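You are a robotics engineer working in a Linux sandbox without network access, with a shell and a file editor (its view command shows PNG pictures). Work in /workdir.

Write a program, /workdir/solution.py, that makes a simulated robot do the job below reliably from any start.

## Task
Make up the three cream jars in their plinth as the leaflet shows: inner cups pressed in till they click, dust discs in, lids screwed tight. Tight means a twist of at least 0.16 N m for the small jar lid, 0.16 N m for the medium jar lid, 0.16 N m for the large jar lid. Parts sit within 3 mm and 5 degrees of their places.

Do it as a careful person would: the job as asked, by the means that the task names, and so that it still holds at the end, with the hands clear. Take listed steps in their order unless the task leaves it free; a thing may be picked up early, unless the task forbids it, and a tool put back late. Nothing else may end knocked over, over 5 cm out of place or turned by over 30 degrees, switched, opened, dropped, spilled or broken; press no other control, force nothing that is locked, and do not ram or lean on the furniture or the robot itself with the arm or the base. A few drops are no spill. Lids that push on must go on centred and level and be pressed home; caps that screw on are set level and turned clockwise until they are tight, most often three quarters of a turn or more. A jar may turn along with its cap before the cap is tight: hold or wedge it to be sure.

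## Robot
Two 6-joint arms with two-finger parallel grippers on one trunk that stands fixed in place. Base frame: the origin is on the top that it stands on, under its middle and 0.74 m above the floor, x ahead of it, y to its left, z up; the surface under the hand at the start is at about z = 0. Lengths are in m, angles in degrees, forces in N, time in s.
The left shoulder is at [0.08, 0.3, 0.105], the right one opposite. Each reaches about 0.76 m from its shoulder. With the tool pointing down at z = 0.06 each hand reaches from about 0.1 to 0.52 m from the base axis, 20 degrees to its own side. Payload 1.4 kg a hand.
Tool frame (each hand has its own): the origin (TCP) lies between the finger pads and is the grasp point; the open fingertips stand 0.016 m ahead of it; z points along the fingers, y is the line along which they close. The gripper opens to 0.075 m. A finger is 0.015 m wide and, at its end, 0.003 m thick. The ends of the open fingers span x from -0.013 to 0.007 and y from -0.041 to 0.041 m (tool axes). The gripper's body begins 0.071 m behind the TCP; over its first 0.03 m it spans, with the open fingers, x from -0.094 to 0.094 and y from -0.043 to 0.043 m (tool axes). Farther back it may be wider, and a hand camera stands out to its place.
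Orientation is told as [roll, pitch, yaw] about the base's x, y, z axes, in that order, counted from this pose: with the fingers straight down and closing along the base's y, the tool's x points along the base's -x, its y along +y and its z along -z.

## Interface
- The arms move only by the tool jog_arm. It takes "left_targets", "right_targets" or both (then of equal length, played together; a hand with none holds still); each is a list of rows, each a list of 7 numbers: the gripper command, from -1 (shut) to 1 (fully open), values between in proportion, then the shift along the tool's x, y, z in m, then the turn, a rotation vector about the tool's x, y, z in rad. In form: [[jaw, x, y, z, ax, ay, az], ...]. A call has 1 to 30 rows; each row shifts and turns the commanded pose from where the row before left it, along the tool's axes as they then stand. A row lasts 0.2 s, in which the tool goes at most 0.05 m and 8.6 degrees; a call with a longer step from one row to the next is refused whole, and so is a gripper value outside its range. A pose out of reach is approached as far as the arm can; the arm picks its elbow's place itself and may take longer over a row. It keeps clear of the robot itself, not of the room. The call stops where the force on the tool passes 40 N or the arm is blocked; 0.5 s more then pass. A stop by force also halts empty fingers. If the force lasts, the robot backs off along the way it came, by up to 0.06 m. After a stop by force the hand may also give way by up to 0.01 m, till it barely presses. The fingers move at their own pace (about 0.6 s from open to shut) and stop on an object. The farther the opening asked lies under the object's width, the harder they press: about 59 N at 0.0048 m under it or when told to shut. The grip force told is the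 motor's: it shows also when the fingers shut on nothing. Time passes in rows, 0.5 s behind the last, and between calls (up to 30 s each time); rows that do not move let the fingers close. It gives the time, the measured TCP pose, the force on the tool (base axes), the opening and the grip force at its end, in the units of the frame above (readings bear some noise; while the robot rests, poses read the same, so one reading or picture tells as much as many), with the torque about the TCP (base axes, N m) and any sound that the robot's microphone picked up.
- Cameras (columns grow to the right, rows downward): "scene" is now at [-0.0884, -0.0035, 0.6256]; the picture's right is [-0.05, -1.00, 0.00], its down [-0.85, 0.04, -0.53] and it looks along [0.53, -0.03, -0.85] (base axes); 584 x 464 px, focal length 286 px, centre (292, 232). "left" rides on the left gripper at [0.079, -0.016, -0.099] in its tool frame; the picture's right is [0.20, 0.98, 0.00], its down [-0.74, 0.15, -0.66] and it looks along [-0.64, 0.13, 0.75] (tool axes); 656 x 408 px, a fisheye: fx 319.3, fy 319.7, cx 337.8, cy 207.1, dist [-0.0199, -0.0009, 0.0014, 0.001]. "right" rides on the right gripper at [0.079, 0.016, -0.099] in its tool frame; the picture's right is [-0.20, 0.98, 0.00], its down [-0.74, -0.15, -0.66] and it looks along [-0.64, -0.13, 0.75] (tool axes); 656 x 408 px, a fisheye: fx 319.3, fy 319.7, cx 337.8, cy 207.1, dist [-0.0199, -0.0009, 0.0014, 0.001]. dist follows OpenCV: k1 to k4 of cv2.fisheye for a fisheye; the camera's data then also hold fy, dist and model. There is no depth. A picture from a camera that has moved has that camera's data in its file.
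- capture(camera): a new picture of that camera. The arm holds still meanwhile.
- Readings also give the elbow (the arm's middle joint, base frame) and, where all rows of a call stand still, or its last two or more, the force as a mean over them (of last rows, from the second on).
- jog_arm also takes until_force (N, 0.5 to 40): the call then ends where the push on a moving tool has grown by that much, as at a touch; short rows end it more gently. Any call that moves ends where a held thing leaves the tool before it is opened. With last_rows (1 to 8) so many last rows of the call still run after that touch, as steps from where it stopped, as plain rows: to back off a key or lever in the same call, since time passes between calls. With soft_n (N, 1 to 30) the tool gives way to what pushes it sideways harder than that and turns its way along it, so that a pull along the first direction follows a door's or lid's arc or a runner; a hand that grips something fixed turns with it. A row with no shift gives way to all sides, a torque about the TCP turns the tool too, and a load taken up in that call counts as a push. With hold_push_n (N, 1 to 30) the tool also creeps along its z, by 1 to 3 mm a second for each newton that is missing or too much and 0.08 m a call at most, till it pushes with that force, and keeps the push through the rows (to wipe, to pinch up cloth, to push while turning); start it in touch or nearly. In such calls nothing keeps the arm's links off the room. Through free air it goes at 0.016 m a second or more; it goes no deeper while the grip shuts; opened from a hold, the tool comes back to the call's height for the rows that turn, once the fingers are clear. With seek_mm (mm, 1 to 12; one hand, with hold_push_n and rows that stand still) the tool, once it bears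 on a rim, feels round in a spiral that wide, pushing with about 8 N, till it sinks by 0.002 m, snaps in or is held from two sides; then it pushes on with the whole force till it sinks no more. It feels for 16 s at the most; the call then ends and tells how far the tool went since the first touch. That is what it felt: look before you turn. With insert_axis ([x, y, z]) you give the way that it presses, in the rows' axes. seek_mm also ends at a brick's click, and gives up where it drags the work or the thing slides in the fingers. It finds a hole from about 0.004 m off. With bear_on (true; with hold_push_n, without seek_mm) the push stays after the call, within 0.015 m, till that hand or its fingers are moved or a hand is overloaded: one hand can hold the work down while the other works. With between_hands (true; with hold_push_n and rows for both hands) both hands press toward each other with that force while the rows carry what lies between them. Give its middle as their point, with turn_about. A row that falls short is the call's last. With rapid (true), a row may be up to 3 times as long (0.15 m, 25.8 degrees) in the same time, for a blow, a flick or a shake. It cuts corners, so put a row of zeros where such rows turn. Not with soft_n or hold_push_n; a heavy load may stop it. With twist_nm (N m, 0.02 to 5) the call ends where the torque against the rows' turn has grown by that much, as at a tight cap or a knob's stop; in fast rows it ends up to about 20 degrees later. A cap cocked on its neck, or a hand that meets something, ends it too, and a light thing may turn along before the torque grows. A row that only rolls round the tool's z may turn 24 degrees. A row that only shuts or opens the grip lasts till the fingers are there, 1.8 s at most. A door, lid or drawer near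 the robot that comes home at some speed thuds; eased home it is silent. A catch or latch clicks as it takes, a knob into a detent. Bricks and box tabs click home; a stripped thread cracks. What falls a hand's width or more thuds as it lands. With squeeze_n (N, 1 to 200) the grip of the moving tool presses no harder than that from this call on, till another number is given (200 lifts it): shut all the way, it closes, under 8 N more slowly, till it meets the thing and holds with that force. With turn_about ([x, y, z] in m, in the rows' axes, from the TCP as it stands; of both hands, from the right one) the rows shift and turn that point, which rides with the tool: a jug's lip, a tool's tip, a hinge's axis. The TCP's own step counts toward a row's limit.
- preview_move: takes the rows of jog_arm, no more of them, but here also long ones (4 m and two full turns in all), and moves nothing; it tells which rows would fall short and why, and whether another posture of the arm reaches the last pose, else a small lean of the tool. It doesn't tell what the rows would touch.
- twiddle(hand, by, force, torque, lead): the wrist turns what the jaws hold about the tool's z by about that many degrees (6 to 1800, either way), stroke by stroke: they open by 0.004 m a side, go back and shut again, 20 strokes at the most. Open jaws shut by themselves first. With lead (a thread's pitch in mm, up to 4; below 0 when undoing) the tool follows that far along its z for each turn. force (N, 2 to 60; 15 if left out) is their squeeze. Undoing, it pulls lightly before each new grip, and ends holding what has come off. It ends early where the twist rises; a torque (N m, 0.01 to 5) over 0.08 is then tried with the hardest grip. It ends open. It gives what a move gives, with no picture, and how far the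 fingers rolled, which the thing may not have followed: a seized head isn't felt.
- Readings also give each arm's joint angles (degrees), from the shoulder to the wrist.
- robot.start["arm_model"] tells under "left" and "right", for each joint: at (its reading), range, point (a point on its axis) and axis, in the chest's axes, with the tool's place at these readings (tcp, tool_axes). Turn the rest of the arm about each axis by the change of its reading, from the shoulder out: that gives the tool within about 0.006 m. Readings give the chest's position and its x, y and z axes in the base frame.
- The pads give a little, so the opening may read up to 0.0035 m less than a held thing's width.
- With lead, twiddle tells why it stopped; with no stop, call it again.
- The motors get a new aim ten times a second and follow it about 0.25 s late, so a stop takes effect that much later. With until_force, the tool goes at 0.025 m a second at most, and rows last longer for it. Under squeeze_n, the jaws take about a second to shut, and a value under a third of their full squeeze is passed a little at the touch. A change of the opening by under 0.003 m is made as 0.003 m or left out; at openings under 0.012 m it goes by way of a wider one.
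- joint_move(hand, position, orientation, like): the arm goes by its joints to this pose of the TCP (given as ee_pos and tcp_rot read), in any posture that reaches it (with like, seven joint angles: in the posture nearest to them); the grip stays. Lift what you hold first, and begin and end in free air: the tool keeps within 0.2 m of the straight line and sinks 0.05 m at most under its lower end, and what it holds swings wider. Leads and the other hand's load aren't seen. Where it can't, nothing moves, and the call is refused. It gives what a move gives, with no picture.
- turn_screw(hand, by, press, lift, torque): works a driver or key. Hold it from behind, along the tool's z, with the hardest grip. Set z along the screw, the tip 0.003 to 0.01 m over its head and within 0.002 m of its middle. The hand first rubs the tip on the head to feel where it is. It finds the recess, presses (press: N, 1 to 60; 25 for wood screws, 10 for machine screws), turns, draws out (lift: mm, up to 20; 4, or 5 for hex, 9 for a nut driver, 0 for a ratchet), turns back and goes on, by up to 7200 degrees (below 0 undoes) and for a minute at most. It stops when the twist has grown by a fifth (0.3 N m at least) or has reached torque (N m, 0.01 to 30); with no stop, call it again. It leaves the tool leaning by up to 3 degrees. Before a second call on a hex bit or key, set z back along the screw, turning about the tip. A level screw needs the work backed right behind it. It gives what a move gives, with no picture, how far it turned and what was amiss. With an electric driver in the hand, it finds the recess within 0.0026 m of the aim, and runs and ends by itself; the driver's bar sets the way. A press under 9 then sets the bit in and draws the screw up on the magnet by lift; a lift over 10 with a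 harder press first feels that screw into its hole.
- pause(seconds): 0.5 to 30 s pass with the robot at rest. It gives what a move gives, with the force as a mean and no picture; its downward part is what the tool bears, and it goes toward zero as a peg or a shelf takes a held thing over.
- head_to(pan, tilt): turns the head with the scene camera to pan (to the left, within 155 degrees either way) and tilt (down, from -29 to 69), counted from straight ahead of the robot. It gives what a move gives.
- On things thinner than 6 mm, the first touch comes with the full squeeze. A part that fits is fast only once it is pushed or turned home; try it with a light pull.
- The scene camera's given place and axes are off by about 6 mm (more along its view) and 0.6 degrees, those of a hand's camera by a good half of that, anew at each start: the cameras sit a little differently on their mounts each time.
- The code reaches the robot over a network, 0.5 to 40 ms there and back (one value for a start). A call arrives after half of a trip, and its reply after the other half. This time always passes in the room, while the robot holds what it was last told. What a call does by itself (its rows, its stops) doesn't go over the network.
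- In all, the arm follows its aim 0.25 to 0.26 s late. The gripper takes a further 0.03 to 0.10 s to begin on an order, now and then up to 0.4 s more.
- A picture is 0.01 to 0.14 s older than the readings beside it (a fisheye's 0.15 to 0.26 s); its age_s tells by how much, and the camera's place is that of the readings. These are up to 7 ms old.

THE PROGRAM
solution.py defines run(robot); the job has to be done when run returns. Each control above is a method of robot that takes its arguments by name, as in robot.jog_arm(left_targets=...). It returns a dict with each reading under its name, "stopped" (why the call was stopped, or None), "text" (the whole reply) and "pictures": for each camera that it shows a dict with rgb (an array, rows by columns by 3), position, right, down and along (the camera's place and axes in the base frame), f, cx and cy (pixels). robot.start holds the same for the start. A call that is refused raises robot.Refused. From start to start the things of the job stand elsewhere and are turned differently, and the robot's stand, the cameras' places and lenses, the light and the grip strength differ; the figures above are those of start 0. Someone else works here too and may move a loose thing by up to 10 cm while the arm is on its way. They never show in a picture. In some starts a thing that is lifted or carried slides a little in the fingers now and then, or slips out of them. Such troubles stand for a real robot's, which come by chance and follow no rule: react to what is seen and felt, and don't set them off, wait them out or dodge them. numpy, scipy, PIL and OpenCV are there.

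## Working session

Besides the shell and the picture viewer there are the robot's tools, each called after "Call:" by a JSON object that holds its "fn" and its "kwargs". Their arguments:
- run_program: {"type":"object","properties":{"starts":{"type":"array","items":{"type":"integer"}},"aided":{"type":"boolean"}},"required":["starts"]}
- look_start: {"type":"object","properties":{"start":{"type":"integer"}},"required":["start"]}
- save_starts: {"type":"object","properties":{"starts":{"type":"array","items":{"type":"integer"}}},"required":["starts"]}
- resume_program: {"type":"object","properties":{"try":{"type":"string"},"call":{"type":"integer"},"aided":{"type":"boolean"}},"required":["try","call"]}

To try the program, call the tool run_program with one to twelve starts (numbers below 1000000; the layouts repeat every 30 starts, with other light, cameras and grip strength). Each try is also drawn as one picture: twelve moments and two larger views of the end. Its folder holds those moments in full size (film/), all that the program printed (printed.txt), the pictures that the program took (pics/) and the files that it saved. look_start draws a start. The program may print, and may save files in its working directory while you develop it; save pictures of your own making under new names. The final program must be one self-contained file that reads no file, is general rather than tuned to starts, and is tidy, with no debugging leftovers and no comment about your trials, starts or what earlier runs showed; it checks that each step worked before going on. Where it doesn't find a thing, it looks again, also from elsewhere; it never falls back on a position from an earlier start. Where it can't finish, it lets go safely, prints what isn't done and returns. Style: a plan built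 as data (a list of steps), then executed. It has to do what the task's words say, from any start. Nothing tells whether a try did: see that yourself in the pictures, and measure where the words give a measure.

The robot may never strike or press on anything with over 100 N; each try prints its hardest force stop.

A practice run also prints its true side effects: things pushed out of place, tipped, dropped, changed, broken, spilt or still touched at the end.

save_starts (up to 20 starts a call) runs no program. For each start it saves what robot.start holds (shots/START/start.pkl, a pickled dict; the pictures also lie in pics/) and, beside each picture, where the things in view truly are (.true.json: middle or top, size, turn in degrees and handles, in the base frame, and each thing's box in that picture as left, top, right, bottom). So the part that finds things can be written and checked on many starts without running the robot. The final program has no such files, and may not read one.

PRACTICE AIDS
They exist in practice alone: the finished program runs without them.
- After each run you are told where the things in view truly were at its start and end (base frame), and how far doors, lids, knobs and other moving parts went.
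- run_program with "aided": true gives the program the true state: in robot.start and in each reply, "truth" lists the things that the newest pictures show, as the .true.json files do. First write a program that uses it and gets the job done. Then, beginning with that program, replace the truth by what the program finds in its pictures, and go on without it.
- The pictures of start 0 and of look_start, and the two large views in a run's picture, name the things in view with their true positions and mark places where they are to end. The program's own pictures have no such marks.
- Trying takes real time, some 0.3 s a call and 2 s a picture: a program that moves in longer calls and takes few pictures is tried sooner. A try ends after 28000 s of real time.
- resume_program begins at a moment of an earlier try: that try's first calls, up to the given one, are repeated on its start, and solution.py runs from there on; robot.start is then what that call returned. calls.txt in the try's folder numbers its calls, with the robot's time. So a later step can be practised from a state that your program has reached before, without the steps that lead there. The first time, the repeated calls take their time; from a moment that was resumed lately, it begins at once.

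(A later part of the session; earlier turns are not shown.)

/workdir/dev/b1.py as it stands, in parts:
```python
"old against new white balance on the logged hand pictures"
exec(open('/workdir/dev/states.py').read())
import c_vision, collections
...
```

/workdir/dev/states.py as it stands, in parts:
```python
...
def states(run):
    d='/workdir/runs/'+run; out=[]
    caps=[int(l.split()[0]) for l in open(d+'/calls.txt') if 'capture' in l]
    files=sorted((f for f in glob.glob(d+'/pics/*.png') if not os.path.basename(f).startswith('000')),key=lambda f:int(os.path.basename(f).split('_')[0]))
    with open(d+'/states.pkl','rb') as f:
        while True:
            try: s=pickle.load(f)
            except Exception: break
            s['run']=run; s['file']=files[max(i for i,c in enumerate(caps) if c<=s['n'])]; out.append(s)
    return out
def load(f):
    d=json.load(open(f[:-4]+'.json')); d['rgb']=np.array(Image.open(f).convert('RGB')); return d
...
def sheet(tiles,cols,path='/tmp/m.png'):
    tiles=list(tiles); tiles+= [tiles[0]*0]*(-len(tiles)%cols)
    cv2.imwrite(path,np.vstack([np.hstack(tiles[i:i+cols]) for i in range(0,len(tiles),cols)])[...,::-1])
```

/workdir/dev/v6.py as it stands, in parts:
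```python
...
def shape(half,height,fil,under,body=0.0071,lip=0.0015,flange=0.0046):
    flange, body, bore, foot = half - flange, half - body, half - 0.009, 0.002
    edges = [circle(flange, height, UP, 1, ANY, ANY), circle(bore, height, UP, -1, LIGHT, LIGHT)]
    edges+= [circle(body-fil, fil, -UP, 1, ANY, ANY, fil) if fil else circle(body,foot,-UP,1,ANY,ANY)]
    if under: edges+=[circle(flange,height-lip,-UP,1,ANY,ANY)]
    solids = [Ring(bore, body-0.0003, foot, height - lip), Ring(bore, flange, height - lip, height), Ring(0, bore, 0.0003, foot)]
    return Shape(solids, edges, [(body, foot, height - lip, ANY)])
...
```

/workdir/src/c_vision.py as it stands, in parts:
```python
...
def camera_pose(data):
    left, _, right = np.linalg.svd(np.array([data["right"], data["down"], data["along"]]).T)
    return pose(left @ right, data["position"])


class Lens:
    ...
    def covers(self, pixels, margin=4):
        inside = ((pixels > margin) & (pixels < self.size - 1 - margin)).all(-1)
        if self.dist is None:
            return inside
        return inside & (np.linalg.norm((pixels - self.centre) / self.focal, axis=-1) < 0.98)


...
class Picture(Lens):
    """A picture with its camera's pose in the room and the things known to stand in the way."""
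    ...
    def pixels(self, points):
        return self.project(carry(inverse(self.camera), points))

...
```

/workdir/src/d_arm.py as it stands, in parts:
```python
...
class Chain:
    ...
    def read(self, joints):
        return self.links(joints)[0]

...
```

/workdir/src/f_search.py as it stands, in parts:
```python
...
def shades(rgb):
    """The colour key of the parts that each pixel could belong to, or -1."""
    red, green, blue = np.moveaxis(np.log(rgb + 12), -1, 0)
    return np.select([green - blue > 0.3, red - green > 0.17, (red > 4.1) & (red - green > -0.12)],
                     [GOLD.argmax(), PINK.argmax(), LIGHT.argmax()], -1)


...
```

Call:
{"fn": "run_program", "kwargs": {"starts": [201,202,203,204,205,206,207,208,209,214,215,227], "aided": false}}

```text
start 201: the program ran to its end; ended at 1138 s after 897 calls; force stops 0; side effects: none; picture: runs/041_start201/film.png
truly, at the start (base frame, m): small outer jar middle [0.188, 0.158, 0.024], turned 128.0 degrees; small dust disc middle [0.217, -0.067, 0.016], turned -60.0 degrees; medium outer jar middle [0.443, 0.149, 0.03], turned -124.0 degrees; medium dust disc middle [0.427, -0.178, 0.016], turned 57.0 degrees; large outer jar middle [0.298, 0.171, 0.031], turned 26.0 degrees; large dust disc middle [0.428, -0.26, 0.016], turned -166.0 degrees; small inner cup middle [0.252, 0.063, 0.025], turned 167.0 degrees; small jar lid middle [0.216, -0.319, 0.021], turned -137.0 degrees; medium inner cup middle [0.152, -0.009, 0.02], turned 133.0 degrees; medium jar lid middle [0.326, -0.371, 0.021], turned -172.0 degrees; large inner cup middle [0.145, -0.141, 0.021], turned -51.0 degrees; large jar lid middle [0.497, -0.394, 0.017], turned -6.0 degrees; teal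 t-shirt middle [0.447, 0.468, 0.044], its own corners (two of the hem, then the upper outer ends) [[0.353, 0.459, 0.004], [0.457, 0.487, 0.002], [0.366, 0.339, 0.012], [0.378, 0.527, 0.001]], the middle of its top edge [0.557, 0.435, 0.004], 12% lying open; jar plinth middle [0.343, -0.055, 0.02], turned -90.0 degrees; kit board middle [0.345, -0.055, 0.004], turned -90.0 degrees; cream jar leaflet middle [0.599, -0.059, 0.133], turned -89.0 degrees
truly, at the end (base frame, m): small outer jar middle [0.348, 0.029, 0.041], turned 180.0 degrees; medium outer jar middle [0.348, -0.047, 0.044], turned 180.0 degrees; medium dust disc middle [0.348, -0.047, 0.069], turned 46.0 degrees; large outer jar middle [0.348, -0.131, 0.045], turned 90.0 degrees; large dust disc middle [0.348, -0.131, 0.072], turned -147.0 degrees; small jar lid middle [0.348, 0.029, 0.064], turned -137.0 degrees; medium inner cup middle [0.348, -0.047, 0.047], turned 74.0 degrees; medium jar lid middle [0.348, -0.047, 0.069], turned 170.0 degrees; large inner cup middle [0.348, -0.131, 0.049], turned -80.0 degrees; large jar lid middle [0.348, -0.131, 0.072], turned -136.0 degrees; teal t-shirt middle [0.447, 0.468, 0.044], its own corners (two of the hem, then the upper outer ends) [[0.353, 0.459, 0.004], [0.457, 0.487, 0.002], [0.366, 0.339, 0.012], [0.378, 0.527, 0.001]], the middle of its top edge [0.557, 0.435, 0.004], 12% lying open
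put in the large dust disc: it does not sit right
All three jars are made up.

start 202: the program ran to its end; ended at 1407 s after 1100 calls; force stops 0; side effects: none; picture: runs/041_start202/film.png
truly, at the start (base frame, m): small outer jar middle [0.218, 0.109, 0.027], turned -155.0 degrees; small dust disc middle [0.097, -0.062, 0.008], turned 167.0 degrees; medium outer jar middle [0.45, 0.151, 0.03], turned -12.0 degrees; medium dust disc middle [0.385, -0.229, 0.016], turned -86.0 degrees; large outer jar middle [0.267, 0.225, 0.031], turned -176.0 degrees; large dust disc middle [0.445, -0.066, 0.016], turned -12.0 degrees; small inner cup middle [0.392, 0.273, 0.025], turned 89.0 degrees; small jar lid middle [0.308, -0.325, 0.021], turned -108.0 degrees; medium inner cup middle [0.162, -0.029, 0.018], turned -95.0 degrees; medium jar lid middle [0.499, -0.344, 0.018], turned -174.0 degrees; large inner cup middle [0.258, -0.181, 0.029], turned -14.0 degrees; large jar lid middle [0.336, -0.436, 0.013], turned 26.0 degrees; teal t-shirt middle [0.447, 0.468, 0.044], its own corners (two of the hem, then the upper outer ends) [[0.353, 0.459, 0.004], [0.457, 0.487, 0.002], [0.366, 0.339, 0.012], [0.378, 0.527, 0.001]], the middle of its top edge [0.557, 0.435, 0.004], 12% lying open; jar plinth middle [0.343, -0.055, 0.02], turned -90.0 degrees; kit board middle [0.345, -0.055, 0.004], turned -90.0 degrees; cream jar leaflet middle [0.601, -0.086, 0.133], turned -89.0 degrees
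truly, at the end (base frame, m): small outer jar middle [0.347, 0.029, 0.041], turned -90.0 degrees; small dust disc middle [0.347, 0.029, 0.064], turned 135.0 degrees; medium outer jar middle [0.348, -0.047, 0.044], turned -91.0 degrees; medium dust disc middle [0.348, -0.047, 0.069], turned -133.0 degrees; large outer jar middle [0.348, -0.131, 0.045], turned 0.0 degrees; large dust disc middle [0.348, -0.131, 0.072], turned 34.0 degrees; small inner cup middle [0.347, 0.029, 0.045], turned 46.0 degrees; small jar lid middle [0.347, 0.029, 0.064], turned 150.0 degrees; medium inner cup middle [0.348, -0.047, 0.047], turned 44.0 degrees; medium jar lid middle [0.348, -0.047, 0.069], turned 139.0 degrees; large inner cup middle [0.348, -0.131, 0.049], turned -14.0 degrees; large jar lid middle [0.348, -0.131, 0.072], turned -3.0 degrees; teal t-shirt middle [0.447, 0.468, 0.044], its own corners (two of the hem, then the upper outer ends) [[0.353, 0.459, 0.004], [0.457, 0.487, 0.002], [0.366, 0.339, 0.012], [0.378, 0.527, 0.001]], the middle of its top edge [0.557, 0.435, 0.004], 12% lying open
All three jars are made up.

start 203: the program ran to its end; ended at 1168 s after 949 calls; force stops 0; side effects: none; picture: runs/041_start203/film.png
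truly, at the start (base frame, m): small outer jar middle [0.288, 0.301, 0.023], turned 63.0 degrees; small dust disc middle [0.198, -0.216, 0.013], turned 119.0 degrees; medium outer jar middle [0.412, 0.13, 0.03], turned -110.0 degrees; medium dust disc middle [0.429, -0.079, 0.016], turned 86.0 degrees; large outer jar middle [0.191, 0.178, 0.029], turned -88.0 degrees; large dust disc middle [0.419, -0.245, 0.016], turned 54.0 degrees; small inner cup middle [0.251, 0.07, 0.025], turned -5.0 degrees; small jar lid middle [0.259, -0.369, 0.021], turned 82.0 degrees; medium inner cup middle [0.121, -0.081, 0.02], turned 61.0 degrees; medium jar lid middle [0.326, -0.29, 0.021], turned -177.0 degrees; large inner cup middle [0.212, -0.027, 0.029], turned -46.0 degrees; large jar lid middle [0.392, -0.478, 0.013], turned -117.0 degrees; teal t-shirt middle [0.447, 0.468, 0.044], its own corners (two of the hem, then the upper outer ends) [[0.353, 0.459, 0.004], [0.457, 0.487, 0.002], [0.366, 0.339, 0.012], [0.378, 0.527, 0.001]], the middle of its top edge [0.557, 0.435, 0.004], 12% lying open; jar plinth middle [0.343, -0.055, 0.02], turned -90.0 degrees; kit board middle [0.345, -0.055, 0.004], turned -90.0 degrees; cream jar leaflet middle [0.614, -0.076, 0.133], turned -90.0 degrees
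truly, at the end (base frame, m): small outer jar middle [0.348, 0.029, 0.041], turned 0.0 degrees; medium outer jar middle [0.348, -0.047, 0.044], turned 179.0 degrees; medium dust disc middle [0.348, -0.047, 0.069], turned 82.0 degrees; large outer jar middle [0.348, -0.131, 0.045], turned 180.0 degrees; large dust disc middle [0.347, -0.13, 0.072], turned 22.0 degrees; small jar lid middle [0.348, 0.029, 0.064], turned 93.0 degrees; medium inner cup middle [0.348, -0.047, 0.047], turned -45.0 degrees; medium jar lid middle [0.348, -0.047, 0.069], turned 143.0 degrees; large inner cup middle [0.348, -0.131, 0.049], turned -89.0 degrees; large jar lid middle [0.348, -0.131, 0.072], turned -138.0 degrees; teal t-shirt middle [0.447, 0.468, 0.044], its own corners (two of the hem, then the upper outer ends) [[0.353, 0.459, 0.004], [0.457, 0.487, 0.002], [0.366, 0.339, 0.012], [0.378, 0.527, 0.001]], the middle of its top edge [0.557, 0.435, 0.004], 12% lying open
All three jars are made up.

start 204: the program ran to its end; ended at 1095 s after 897 calls; force stops 0; side effects: none; picture: runs/041_start204/film.png
truly, at the start (base frame, m): small outer jar middle [0.076, 0.098, 0.019], turned 117.0 degrees; small dust disc middle [0.097, -0.169, 0.008], turned -29.0 degrees; medium outer jar middle [0.311, 0.135, 0.03], turned -35.0 degrees; medium dust disc middle [0.281, -0.243, 0.016], turned 0.0 degrees; large outer jar middle [0.262, 0.226, 0.031], turned -159.0 degrees; large dust disc middle [0.407, 0.095, 0.016], turned -36.0 degrees; small inner cup middle [0.18, 0.02, 0.025], turned -83.0 degrees; small jar lid middle [0.177, -0.345, 0.021], turned 140.0 degrees; medium inner cup middle [0.09, -0.013, 0.02], turned -112.0 degrees; medium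 jar lid middle [0.362, -0.349, 0.021], turned -46.0 degrees; large inner cup middle [0.179, -0.247, 0.029], turned 76.0 degrees; large jar lid middle [0.48, -0.347, 0.013], turned -78.0 degrees; teal t-shirt middle [0.397, 0.468, 0.044], its own corners (two of the hem, then the upper outer ends) [[0.303, 0.459, 0.004], [0.407, 0.487, 0.002], [0.316, 0.339, 0.012], [0.328, 0.527, 0.001]], the middle of its top edge [0.507, 0.435, 0.004], 12% lying open; jar plinth middle [0.293, -0.055, 0.02], turned -90.0 degrees; kit board middle [0.295, -0.055, 0.004], turned -90.0 degrees; cream jar leaflet middle [0.563, -0.036, 0.133], turned -90.0 degrees
truly, at the end (base frame, m): small outer jar middle [0.298, 0.029, 0.041], turned 89.0 degrees; small dust disc middle [0.298, 0.029, 0.064], turned 167.0 degrees; medium outer jar middle [0.298, -0.047, 0.044], turned -91.0 degrees; medium dust disc middle [0.298, -0.047, 0.069], turned 48.0 degrees; large outer jar middle [0.298, -0.131, 0.045], turned 90.0 degrees; large dust disc middle [0.298, -0.131, 0.072], turned 37.0 degrees; small inner cup middle [0.298, 0.029, 0.045], turned -32.0 degrees; small jar lid middle [0.298, 0.029, 0.064], turned 177.0 degrees; medium inner cup middle [0.298, -0.047, 0.047], turned -143.0 degrees; medium jar lid middle [0.298, -0.047, 0.069], turned -77.0 degrees; large jar lid middle [0.298, -0.131, 0.072], turned -115.0 degrees; teal t-shirt middle [0.397, 0.468, 0.044], its own corners (two of the hem, then the upper outer ends) [[0.303, 0.459, 0.004], [0.407, 0.487, 0.002], [0.316, 0.339, 0.012], [0.328, 0.527, 0.001]], the middle of its top edge [0.507, 0.435, 0.004], 12% lying open
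All three jars are made up.

start 205: the program ran to its end; ended at 1148 s after 884 calls; force stops 0; side effects: none; picture: runs/041_start205/film.png
truly, at the start (base frame, m): small outer jar middle [0.191, 0.183, 0.024], turned -156.0 degrees; small dust disc middle [0.134, -0.088, 0.008], turned 137.0 degrees; medium outer jar middle [0.436, 0.091, 0.03], turned 30.0 degrees; medium dust disc middle [0.331, -0.243, 0.016], turned 0.0 degrees; large outer jar middle [0.322, 0.263, 0.031], turned -168.0 degrees; large dust disc middle [0.407, -0.243, 0.016], turned 0.0 degrees; small inner cup middle [0.206, 0.055, 0.025], turned 36.0 degrees; small jar lid middle [0.266, -0.402, 0.018], turned 95.0 degrees; medium inner cup middle [0.24, -0.204, 0.028], turned 3.0 degrees; medium jar lid middle [0.524, -0.373, 0.013], turned 163.0 degrees; large inner cup middle [0.242, -0.06, 0.029], turned -51.0 degrees; large jar lid middle [0.365, -0.412, 0.017], turned 157.0 degrees; teal t-shirt middle [0.447, 0.468, 0.044], its own corners (two of the hem, then the upper outer ends) [[0.353, 0.459, 0.004], [0.457, 0.487, 0.002], [0.366, 0.339, 0.012], [0.378, 0.527, 0.001]], the middle of its top edge [0.557, 0.435, 0.004], 12% lying open; jar plinth middle [0.343, -0.055, 0.02], turned -90.0 degrees; kit board middle [0.345, -0.055, 0.004], turned -90.0 degrees; cream jar leaflet middle [0.599, -0.037, 0.133], turned -90.0 degrees
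truly, at the end (base frame, m): small outer jar middle [0.348, 0.029, 0.041], turned -180.0 degrees; medium outer jar middle [0.348, -0.047, 0.044], turned -91.0 degrees; medium dust disc middle [0.348, -0.047, 0.069], turned 31.0 degrees; large outer jar middle [0.348, -0.131, 0.045], turned 0.0 degrees; large dust disc middle [0.348, -0.131, 0.072], turned 29.0 degrees; small jar lid middle [0.348, 0.029, 0.064], turned 99.0 degrees; medium inner cup middle [0.348, -0.047, 0.047], turned 70.0 degrees; medium jar lid middle [0.348, -0.047, 0.069], turned 82.0 degrees; large inner cup middle [0.348, -0.131, 0.049], turned -80.0 degrees; large jar lid middle [0.348, -0.131, 0.072], turned 129.0 degrees; teal t-shirt middle [0.447, 0.468, 0.044], its own corners (two of the hem, then the upper outer ends) [[0.353, 0.459, 0.004], [0.457, 0.487, 0.002], [0.366, 0.339, 0.012], [0.378, 0.527, 0.001]], the middle of its top edge [0.557, 0.435, 0.004], 12% lying open
All three jars are made up.

start 206: the program ran to its end; ended at 1302 s after 1009 calls; force stops 0; side effects: none; picture: runs/041_start206/film.png
truly, at the start (base frame, m): small outer jar middle [0.151, 0.208, 0.019], turned -146.0 degrees; small dust disc middle [0.155, -0.145, 0.008], turned -107.0 degrees; medium outer jar middle [0.451, 0.252, 0.03], turned -74.0 degrees; medium dust disc middle [0.457, -0.173, 0.016], turned -41.0 degrees; large outer jar middle [0.283, 0.316, 0.031], turned -10.0 degrees; large dust disc middle [0.435, -0.003, 0.016], turned 79.0 degrees; small inner cup middle [0.253, 0.171, 0.025], turned -27.0 degrees; small jar lid middle [0.218, -0.219, 0.021], turned 54.0 degrees; medium inner cup middle [0.208, 0.059, 0.028], turned -159.0 degrees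; medium jar lid middle [0.35, -0.236, 0.021], turned 86.0 degrees; large inner cup middle [0.123, 0.02, 0.021], turned -89.0 degrees; large jar lid middle [0.455, -0.275, 0.021], turned 2.0 degrees; jar plinth middle [0.343, 0.045, 0.02], turned -90.0 degrees; kit board middle [0.345, 0.045, 0.004], turned -90.0 degrees; teal t-shirt middle [0.447, 0.568, 0.044], its own corners (two of the hem, then the upper outer ends) [[0.353, 0.559, 0.004], [0.457, 0.587, 0.002], [0.366, 0.439, 0.012], [0.378, 0.627, 0.001]], the middle of its top edge [0.557, 0.535, 0.004], 12% lying open; cream jar leaflet middle [0.606, 0.056, 0.133], turned -88.0 degrees
truly, at the end (base frame, m): small outer jar middle [0.348, 0.129, 0.041], turned -180.0 degrees; medium outer jar middle [0.348, 0.053, 0.044], turned 0.0 degrees; large outer jar middle [0.348, -0.031, 0.045], turned 180.0 degrees; large dust disc middle [0.348, -0.031, 0.072], turned -121.0 degrees; small jar lid middle [0.348, 0.129, 0.064], turned 34.0 degrees; medium jar lid middle [0.348, 0.053, 0.069], turned 49.0 degrees; large inner cup middle [0.348, -0.031, 0.049], turned 118.0 degrees; large jar lid middle [0.348, -0.031, 0.072], turned -35.0 degrees; teal t-shirt middle [0.447, 0.568, 0.044], its own corners (two of the hem, then the upper outer ends) [[0.353, 0.559, 0.004], [0.457, 0.587, 0.002], [0.366, 0.439, 0.012], [0.378, 0.627, 0.001]], the middle of its top edge [0.557, 0.535, 0.004], 12% lying open
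All three jars are made up.

start 207: the program ran to its end; ended at 1282 s after 1087 calls; force stops 0; side effects: none; picture: runs/041_start207/film.png
truly, at the start (base frame, m): small outer jar middle [0.251, 0.276, 0.027], turned 108.0 degrees; small dust disc middle [0.126, -0.033, 0.008], turned -123.0 degrees; medium outer jar middle [0.46, 0.257, 0.03], turned -180.0 degrees; medium dust disc middle [0.448, -0.136, 0.016], turned -146.0 degrees; large outer jar middle [0.268, 0.4, 0.028], turned 3.0 degrees; large dust disc middle [0.426, 0.058, 0.016], turned -3.0 degrees; small inner cup middle [0.242, 0.191, 0.025], turned 65.0 degrees; small jar lid middle [0.297, -0.275, 0.021], turned 70.0 degrees; medium inner cup middle [0.142, 0.054, 0.02], turned -73.0 degrees; medium jar lid middle [0.454, -0.351, 0.013], turned -101.0 degrees; large inner cup middle [0.234, -0.174, 0.029], turned -129.0 degrees; large jar lid middle [0.377, -0.279, 0.021], turned -91.0 degrees; jar plinth middle [0.343, 0.045, 0.02], turned -90.0 degrees; kit board middle [0.345, 0.045, 0.004], turned -90.0 degrees; teal t-shirt middle [0.447, 0.568, 0.044], its own corners (two of the hem, then the upper outer ends) [[0.353, 0.559, 0.004], [0.457, 0.587, 0.002], [0.366, 0.439, 0.012], [0.378, 0.627, 0.001]], the middle of its top edge [0.557, 0.535, 0.004], 12% lying open; cream jar leaflet middle [0.616, 0.1, 0.133], turned -90.0 degrees
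truly, at the end (base frame, m): small outer jar middle [0.348, 0.13, 0.041], turned 90.0 degrees; medium outer jar middle [0.348, 0.054, 0.044], turned -90.0 degrees; large outer jar middle [0.348, -0.031, 0.045], turned -90.0 degrees; large dust disc middle [0.348, -0.031, 0.072], turned -129.0 degrees; small jar lid middle [0.348, 0.13, 0.064], turned 109.0 degrees; medium jar lid middle [0.348, 0.054, 0.069], turned -131.0 degrees; large inner cup middle [0.348, -0.031, 0.049], turned 160.0 degrees; large jar lid middle [0.348, -0.031, 0.072], turned -121.0 degrees; teal t-shirt middle [0.447, 0.568, 0.044], its own corners (two of the hem, then the upper outer ends) [[0.353, 0.559, 0.004], [0.457, 0.587, 0.002], [0.366, 0.439, 0.012], [0.378, 0.627, 0.001]], the middle of its top edge [0.557, 0.535, 0.004], 12% lying open
press the large inner cup home: it has not clicked home
All three jars are made up.

start 208: the program ran to its end; ended at 1306 s after 1025 calls; force stops 0; side effects: none; picture: runs/041_start208/film.png
truly, at the start (base frame, m): small outer jar middle [0.183, 0.25, 0.023], turned 129.0 degrees; small dust disc middle [0.255, -0.078, 0.016], turned -34.0 degrees; medium outer jar middle [0.408, 0.246, 0.03], turned 79.0 degrees; medium dust disc middle [0.465, -0.099, 0.016], turned -178.0 degrees; large outer jar middle [0.303, 0.294, 0.031], turned 165.0 degrees; large dust disc middle [0.461, -0.001, 0.016], turned 31.0 degrees; small inner cup middle [0.243, 0.151, 0.025], turned -59.0 degrees; small jar lid middle [0.261, -0.3, 0.018], turned -107.0 degrees; medium inner cup middle [0.147, -0.101, 0.02], turned 60.0 degrees; medium jar lid middle [0.526, -0.233, 0.013], turned -162.0 degrees; large inner cup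 middle [0.119, 0.036, 0.021], turned 75.0 degrees; large jar lid middle [0.4, -0.356, 0.013], turned -140.0 degrees; jar plinth middle [0.343, 0.045, 0.02], turned -90.0 degrees; kit board middle [0.345, 0.045, 0.004], turned -90.0 degrees; cream jar leaflet middle [0.615, 0.11, 0.133], turned -90.0 degrees; teal t-shirt middle [0.447, 0.568, 0.044], its own corners (two of the hem, then the upper outer ends) [[0.353, 0.559, 0.004], [0.457, 0.587, 0.002], [0.366, 0.439, 0.012], [0.378, 0.627, 0.001]], the middle of its top edge [0.557, 0.535, 0.004], 12% lying open
truly, at the end (base frame, m): small outer jar middle [0.349, 0.128, 0.041], turned -90.0 degrees; medium outer jar middle [0.348, 0.053, 0.044], turned 90.0 degrees; large outer jar middle [0.348, -0.03, 0.045], turned 180.0 degrees; large dust disc middle [0.348, -0.031, 0.072], turned -130.0 degrees; small jar lid middle [0.349, 0.128, 0.064], turned -120.0 degrees; medium jar lid middle [0.348, 0.053, 0.069], turned 179.0 degrees; large inner cup middle [0.348, -0.03, 0.049], turned 86.0 degrees; large jar lid middle [0.348, -0.03, 0.072], turned -178.0 degrees; teal t-shirt middle [0.447, 0.568, 0.044], its own corners (two of the hem, then the upper outer ends) [[0.353, 0.559, 0.004], [0.457, 0.587, 0.002], [0.366, 0.439, 0.012], [0.378, 0.627, 0.001]], the middle of its top edge [0.557, 0.535, 0.004], 12% lying open
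put on the medium jar lid: the fingers met something on the way down
All three jars are made up.

start 209: the program ran to its end; ended at 1146 s after 897 calls; force stops 0; side effects: none; picture: runs/041_start209/film.png
truly, at the start (base frame, m): small outer jar middle [0.367, 0.229, 0.027], turned 100.0 degrees; small dust disc middle [0.104, -0.091, 0.008], turned -49.0 degrees; medium outer jar middle [0.437, 0.141, 0.03], turned 177.0 degrees; medium dust disc middle [0.444, -0.273, 0.016], turned 55.0 degrees; large outer jar middle [0.281, 0.247, 0.031], turned -177.0 degrees; large dust disc middle [0.457, -0.185, 0.016], turned -174.0 degrees; small inner cup middle [0.232, 0.014, 0.025], turned -134.0 degrees; small jar lid middle [0.257, -0.327, 0.021], turned -90.0 degrees; medium inner cup middle [0.122, -0.028, 0.02], turned -74.0 degrees; medium jar lid middle [0.338, -0.287, 0.021], turned 9.0 degrees; large inner cup middle [0.182, -0.142, 0.021], turned -25.0 degrees; large jar lid middle [0.414, -0.384, 0.021], turned -116.0 degrees; teal t-shirt middle [0.447, 0.468, 0.044], its own corners (two of the hem, then the upper outer ends) [[0.353, 0.459, 0.004], [0.457, 0.487, 0.002], [0.366, 0.339, 0.012], [0.378, 0.527, 0.001]], the middle of its top edge [0.557, 0.435, 0.004], 12% lying open; jar plinth middle [0.343, -0.055, 0.02], turned -90.0 degrees; kit board middle [0.345, -0.055, 0.004], turned -90.0 degrees; cream jar leaflet middle [0.605, -0.051, 0.133], turned -91.0 degrees
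truly, at the end (base frame, m): small outer jar middle [0.348, 0.029, 0.041], turned 89.0 degrees; small dust disc middle [0.348, 0.029, 0.064], turned -20.0 degrees; medium outer jar middle [0.348, -0.047, 0.044], turned -1.0 degrees; medium dust disc middle [0.347, -0.047, 0.069], turned 40.0 degrees; large outer jar middle [0.348, -0.131, 0.045], turned -1.0 degrees; large dust disc middle [0.347, -0.131, 0.072], turned -151.0 degrees; small inner cup middle [0.348, 0.029, 0.045], turned -65.0 degrees; small jar lid middle [0.348, 0.029, 0.064], turned -112.0 degrees; medium inner cup middle [0.348, -0.047, 0.047], turned -73.0 degrees; medium jar lid middle [0.348, -0.047, 0.069], turned -41.0 degrees; large inner cup middle [0.348, -0.131, 0.049], turned -55.0 degrees; large jar lid middle [0.348, -0.131, 0.072], turned -147.0 degrees; teal t-shirt middle [0.447, 0.468, 0.044], its own corners (two of the hem, then the upper outer ends) [[0.353, 0.459, 0.004], [0.457, 0.487, 0.002], [0.366, 0.339, 0.012], [0.378, 0.527, 0.001]], the middle of its top edge [0.557, 0.435, 0.004], 12% lying open
All three jars are made up.

start 214: the program ran to its end; ended at 1198 s after 924 calls; force stops 0; side effects: none; picture: runs/041_start214/film.png
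truly, at the start (base frame, m): small outer jar middle [0.209, 0.188, 0.027], turned -79.0 degrees; small dust disc middle [0.232, -0.126, 0.016], turned -91.0 degrees; medium outer jar middle [0.455, 0.138, 0.03], turned 173.0 degrees; medium dust disc middle [0.443, -0.146, 0.016], turned 92.0 degrees; large outer jar middle [0.354, 0.23, 0.031], turned 62.0 degrees; large dust disc middle [0.467, -0.27, 0.016], turned -77.0 degrees; small inner cup middle [0.218, 0.091, 0.025], turned -62.0 degrees; small jar lid middle [0.192, -0.329, 0.018], turned -112.0 degrees; medium inner cup middle [0.19, -0.01, 0.024], turned 103.0 degrees; medium jar lid middle [0.348, -0.398, 0.019], turned 93.0 degrees; large inner cup middle [0.118, -0.116, 0.021], turned -118.0 degrees; large jar lid middle [0.429, -0.406, 0.018], turned -51.0 degrees; teal t-shirt middle [0.447, 0.468, 0.044], its own corners (two of the hem, then the upper outer ends) [[0.353, 0.459, 0.004], [0.457, 0.487, 0.002], [0.366, 0.339, 0.012], [0.378, 0.527, 0.001]], the middle of its top edge [0.557, 0.435, 0.004], 12% lying open; jar plinth middle [0.343, -0.055, 0.02], turned -90.0 degrees; kit board middle [0.345, -0.055, 0.004], turned -90.0 degrees; cream jar leaflet middle [0.62, 0.052, 0.133], turned -89.0 degrees
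truly, at the end (base frame, m): small outer jar middle [0.348, 0.029, 0.041], turned -91.0 degrees; medium outer jar middle [0.348, -0.047, 0.044], turned 0.0 degrees; medium dust disc middle [0.348, -0.047, 0.069], turned 41.0 degrees; large outer jar middle [0.348, -0.131, 0.045], turned 0.0 degrees; large dust disc middle [0.348, -0.131, 0.072], turned 28.0 degrees; small jar lid middle [0.348, 0.029, 0.064], turned -81.0 degrees; medium inner cup middle [0.348, -0.047, 0.047], turned 139.0 degrees; medium jar lid middle [0.348, -0.047, 0.069], turned 87.0 degrees; large inner cup middle [0.348, -0.131, 0.049], turned -169.0 degrees; large jar lid middle [0.348, -0.131, 0.072], turned -82.0 degrees; teal t-shirt middle [0.447, 0.468, 0.044], its own corners (two of the hem, then the upper outer ends) [[0.353, 0.459, 0.004], [0.457, 0.487, 0.002], [0.366, 0.339, 0.012], [0.378, 0.527, 0.001]], the middle of its top edge [0.557, 0.435, 0.004], 12% lying open
All three jars are made up.

start 215: the program ran to its end; ended at 1365 s after 1078 calls; force stops 0; side effects: none; picture: runs/041_start215/film.png
truly, at the start (base frame, m): small outer jar middle [0.227, 0.223, 0.027], turned 21.0 degrees; small dust disc middle [0.145, 0.004, 0.008], turned -157.0 degrees; medium outer jar middle [0.438, -0.021, 0.03], turned 0.0 degrees; medium dust disc middle [0.343, -0.157, 0.016], turned -174.0 degrees; large outer jar middle [0.334, 0.314, 0.031], turned 139.0 degrees; large dust disc middle [0.428, -0.13, 0.016], turned -112.0 degrees; small inner cup middle [0.221, 0.127, 0.025], turned -76.0 degrees; small jar lid middle [0.213, -0.283, 0.019], turned 148.0 degrees; medium inner cup middle [0.185, -0.134, 0.023], turned -114.0 degrees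; medium jar lid middle [0.462, -0.322, 0.013], turned -58.0 degrees; large inner cup middle [0.254, -0.058, 0.029], turned 26.0 degrees; large jar lid middle [0.388, -0.232, 0.021], turned 28.0 degrees; jar plinth middle [0.343, 0.045, 0.02], turned -90.0 degrees; kit board middle [0.345, 0.045, 0.004], turned -90.0 degrees; teal t-shirt middle [0.447, 0.568, 0.044], its own corners (two of the hem, then the upper outer ends) [[0.353, 0.559, 0.004], [0.457, 0.587, 0.002], [0.366, 0.439, 0.012], [0.378, 0.627, 0.001]], the middle of its top edge [0.557, 0.535, 0.004], 12% lying open; cream jar leaflet middle [0.62, 0.068, 0.133], turned -91.0 degrees
truly, at the end (base frame, m): small outer jar middle [0.348, 0.129, 0.041], turned -1.0 degrees; medium outer jar middle [0.348, 0.053, 0.044], turned 90.0 degrees; large outer jar middle [0.348, -0.031, 0.045], turned 89.0 degrees; large dust disc middle [0.347, -0.032, 0.072], turned 180.0 degrees; small jar lid middle [0.348, 0.129, 0.064], turned 175.0 degrees; medium jar lid middle [0.348, 0.053, 0.069], turned -36.0 degrees; large inner cup middle [0.348, -0.031, 0.049], turned -45.0 degrees; large jar lid middle [0.348, -0.031, 0.072], turned -25.0 degrees; teal t-shirt middle [0.447, 0.568, 0.044], its own corners (two of the hem, then the upper outer ends) [[0.353, 0.559, 0.004], [0.457, 0.587, 0.002], [0.366, 0.439, 0.012], [0.378, 0.627, 0.001]], the middle of its top edge [0.557, 0.535, 0.004], 12% lying open
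put in the large outer jar: it slipped out of the fingers
put in the large outer jar: it slipped out of the fingers
put on the large jar lid: it slipped out of the fingers
All three jars are made up.

start 227: the program ran to its end; ended at 1228 s after 966 calls; force stops 0; side effects: none; picture: runs/041_start227/film.png
truly, at the start (base frame, m): small outer jar middle [0.265, 0.315, 0.027], turned 99.0 degrees; small dust disc middle [0.091, -0.018, 0.008], turned 82.0 degrees; medium outer jar middle [0.442, 0.226, 0.03], turned -120.0 degrees; medium dust disc middle [0.33, -0.174, 0.016], turned -45.0 degrees; large outer jar middle [0.294, 0.403, 0.028], turned -112.0 degrees; large dust disc middle [0.443, 0.065, 0.016], turned 115.0 degrees; small inner cup middle [0.243, 0.167, 0.025], turned -60.0 degrees; small jar lid middle [0.244, -0.256, 0.021], turned 26.0 degrees; medium inner cup middle [0.161, 0.025, 0.02], turned 177.0 degrees; medium jar lid middle [0.328, -0.342, 0.013], turned 83.0 degrees; large inner cup middle [0.122, -0.143, 0.021], turned 135.0 degrees; large jar lid middle [0.467, -0.309, 0.017], turned 2.0 degrees; jar plinth middle [0.343, 0.045, 0.02], turned -90.0 degrees; kit board middle [0.345, 0.045, 0.004], turned -90.0 degrees; teal t-shirt middle [0.447, 0.568, 0.044], its own corners (two of the hem, then the upper outer ends) [[0.353, 0.559, 0.004], [0.457, 0.587, 0.002], [0.366, 0.439, 0.012], [0.378, 0.627, 0.001]], the middle of its top edge [0.557, 0.535, 0.004], 12% lying open; cream jar leaflet middle [0.609, 0.003, 0.133], turned -87.0 degrees
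truly, at the end (base frame, m): small outer jar middle [0.348, 0.129, 0.041], turned 89.0 degrees; medium outer jar middle [0.348, 0.053, 0.044], turned 180.0 degrees; large outer jar middle [0.347, -0.031, 0.045], turned 90.0 degrees; large dust disc middle [0.347, -0.031, 0.072], turned -120.0 degrees; small jar lid middle [0.348, 0.129, 0.064], turned 5.0 degrees; medium jar lid middle [0.348, 0.053, 0.069], turned 108.0 degrees; large inner cup middle [0.347, -0.031, 0.049], turned 75.0 degrees; large jar lid middle [0.347, -0.031, 0.072], turned -36.0 degrees; teal t-shirt middle [0.447, 0.568, 0.044], its own corners (two of the hem, then the upper outer ends) [[0.353, 0.559, 0.004], [0.457, 0.587, 0.002], [0.366, 0.439, 0.012], [0.378, 0.627, 0.001]], the middle of its top edge [0.557, 0.535, 0.004], 12% lying open
All three jars are made up.
```

```bash
cd /workdir && ls runs/041_start215 runs/041_start215/film && cmp solution.py runs/041_start215/solution.py && echo same; tail -3 runs/041_start215/calls.txt
```

```text
runs/041_start215:
calls.txt
film
film.png
pics
printed.txt
solution.py

runs/041_start215/film:
00_0s.png
01_42s.png
02_87s.png
03_143s.png
04_218s.png
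05_306s.png
06_478s.png
07_627s.png
08_772s.png
09_951s.png
10_1112s.png
11_1365s.png
same
1076 1357.4 s capture
1077 1364.3 s jog_arm
1078 1365.4 s jog_arm
```

View /workdir/runs/041_start215/film.png

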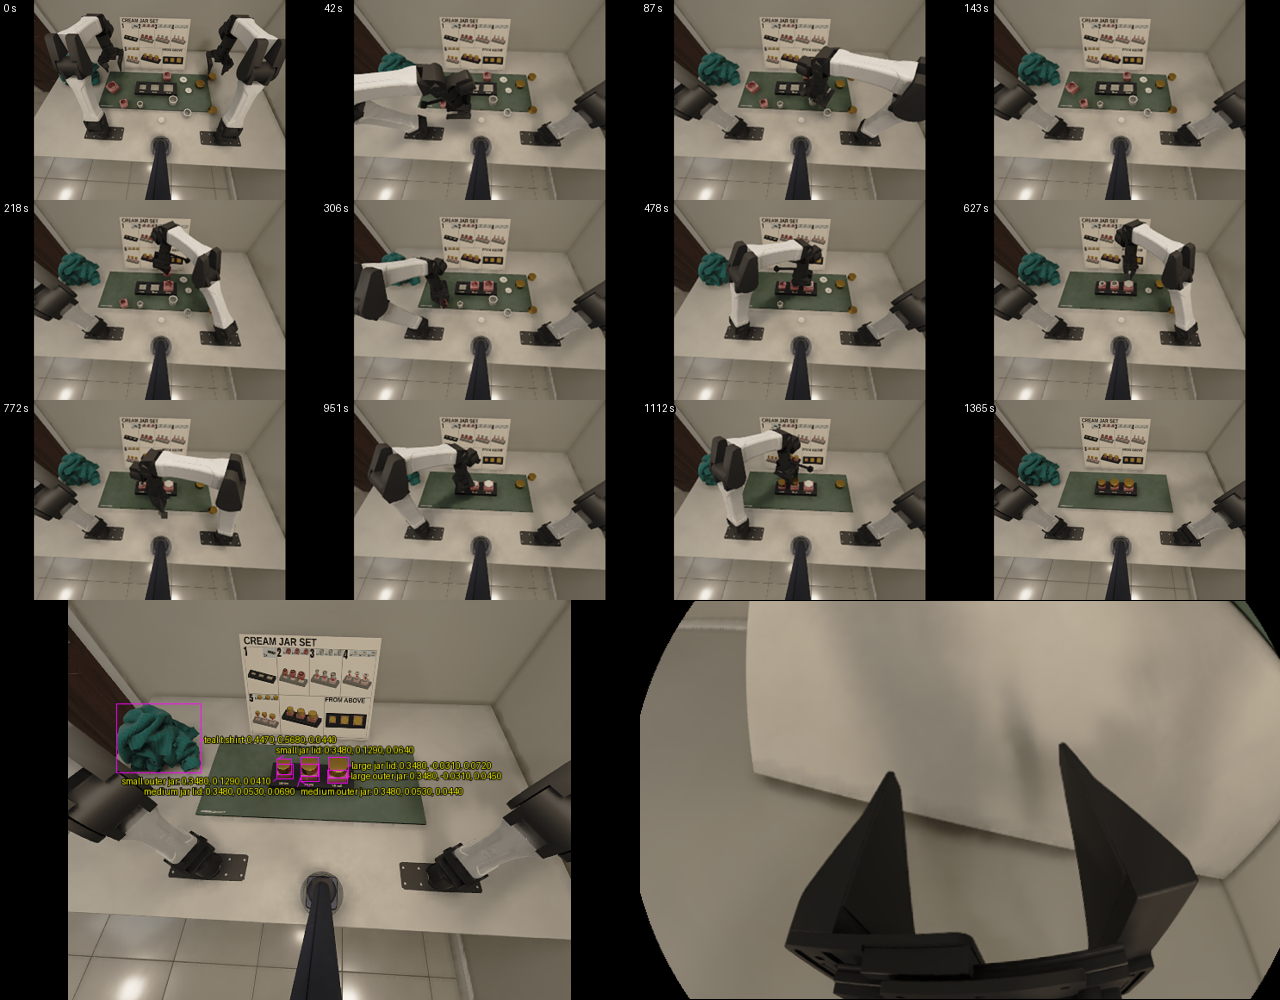

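```bash
cd /workdir && cat > dev/ends.py <<'E'
"end frames, and the last look at the discs before a lid is fetched"
exec(open('/workdir/dev/states.py').read())
PL={201:(.343,-.055),202:(.343,-.055),203:(.343,-.055),204:(.293,-.055),205:(.343,-.055),206:(.343,.045),207:(.343,.045),208:(.343,.045),209:(.343,-.055),214:(.343,-.055),215:(.343,.045),227:(.343,.045)}
E_,D=[],[]
for s,(x,y) in PL.items():
    d=f'/workdir/runs/041_start{s}'
    im=cv2.imread(sorted(glob.glob(d+'/film/*.png'))[-1])[...,::-1]; h,w=im.shape[:2]
    t=cv2.resize(im[int(.2*h):int(.78*h),int(.08*w):int(.95*w)],(420,224),interpolation=cv2.INTER_AREA); cv2.putText(t,str(s),(3,16),0,.6,(255,255,0),2); E_.append(t)
    top=np.array([x+.005,y+.084,.065]); last=None
    for f in sorted((f for f in glob.glob(d+'/pics/*.png') if 'scene' not in f),key=lambda f:int(os.path.basename(f).split('_')[0])):
        j=json.load(open(f[:-4]+'.json'))
        if np.linalg.norm(np.array(j['position'])-top)>.2: continue
        data=load(f); pic=Picture(data,camera_pose(data)); c=np.int32(pic.pixels(top))
        if not pic.covers(c,20): continue
        big=shades(pic.rgb[max(0,c[1]-60):c[1]+60,max(0,c[0]-60):c[0]+60])
        if (big==2).mean()>.25 and last is not None: break
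        if (big==0).mean()>.2 and (big==1).mean()>.02 and np.linalg.norm((np.array(j['position'])+.135*np.array(j['along'])-top)[:2])<.06: last=f
    t=cv2.resize(np.array(Image.open(last).convert('RGB'))[10:300,80:600],(420,234),interpolation=cv2.INTER_AREA); cv2.putText(t,f'{s} '+os.path.basename(last)[:-4],(3,16),0,.6,(255,255,0),2); D.append(t)
sheet(E_,3,'/tmp/e.png'); sheet(D,3,'/tmp/d.png')
E
python3 dev/ends.py
```

```text
(no output)
```

View /tmp/e.png

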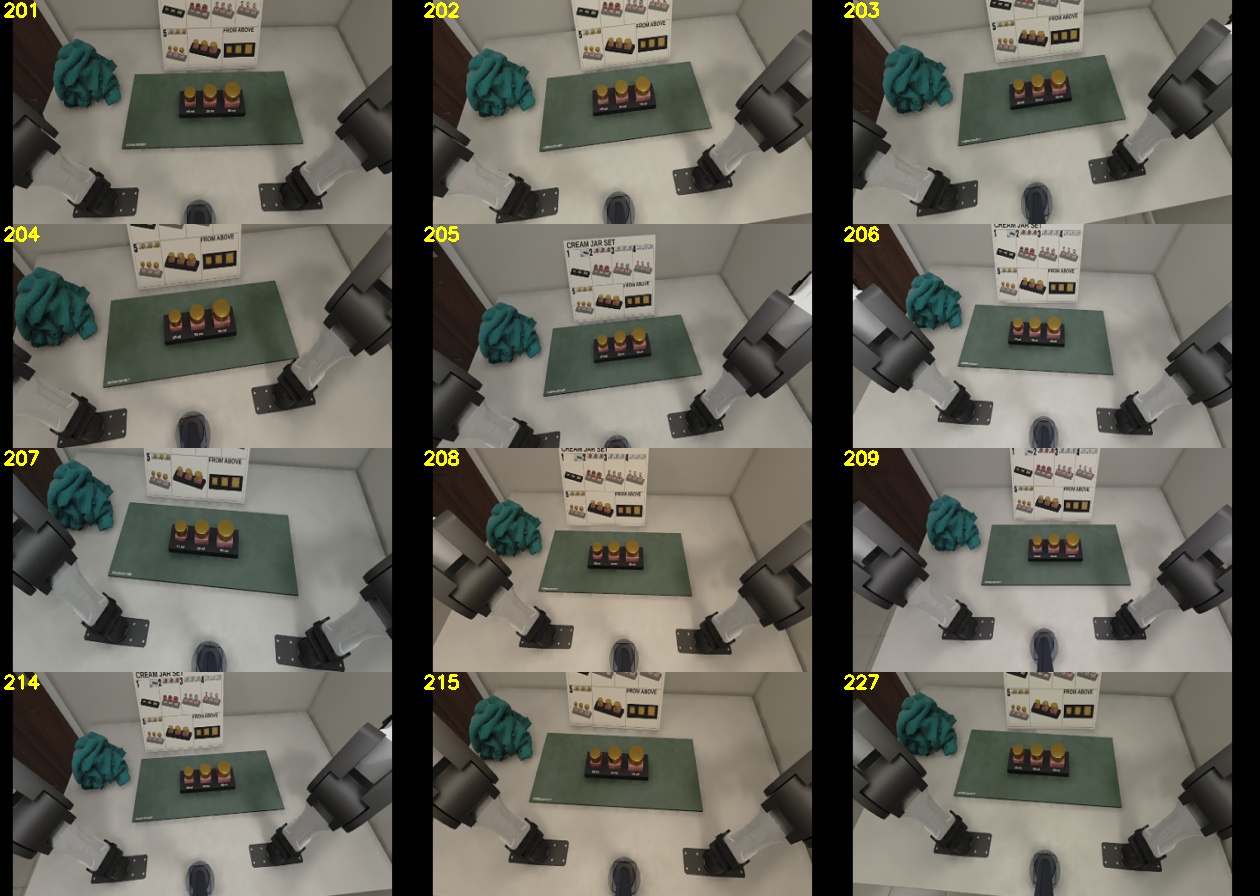

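View /tmp/d.png

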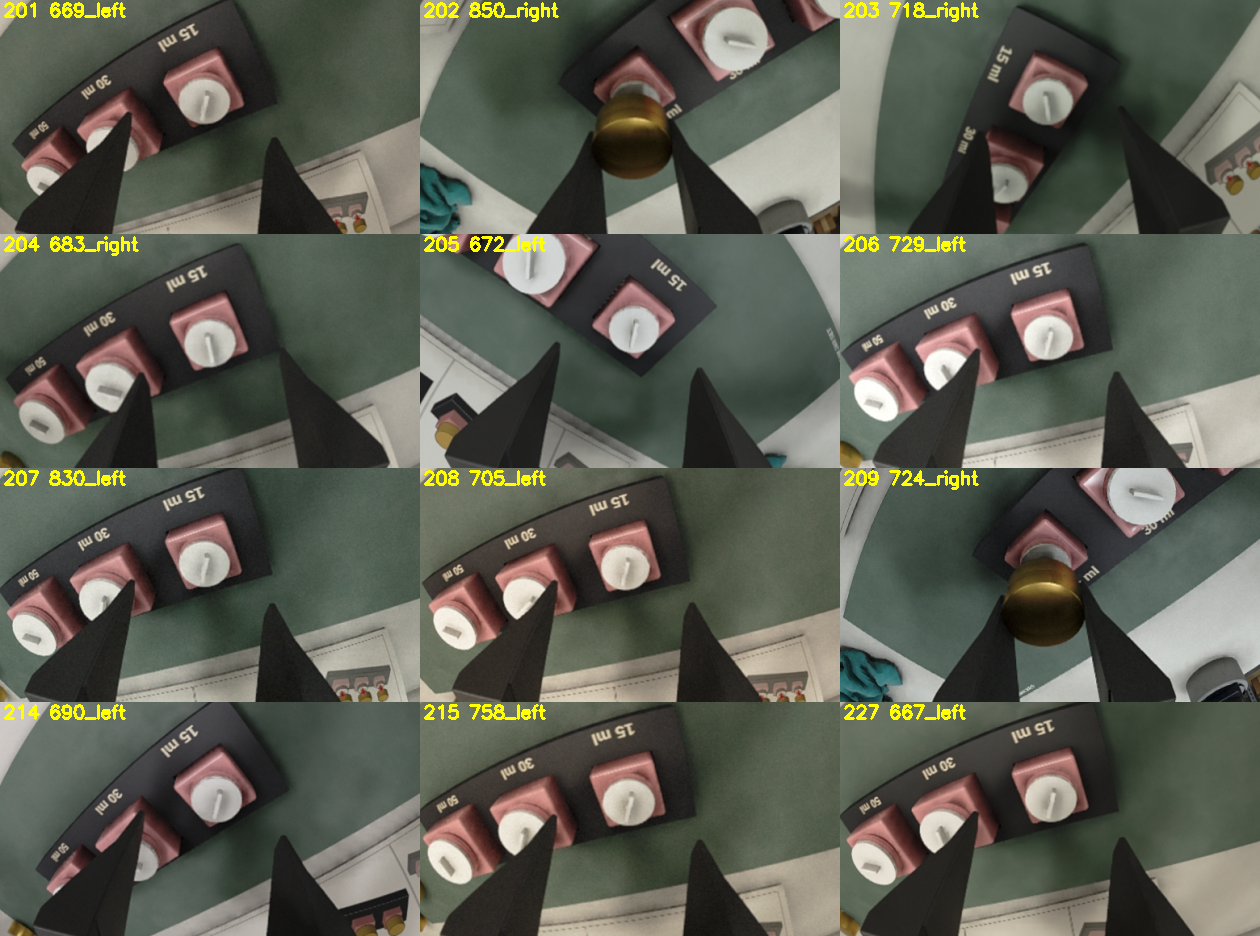

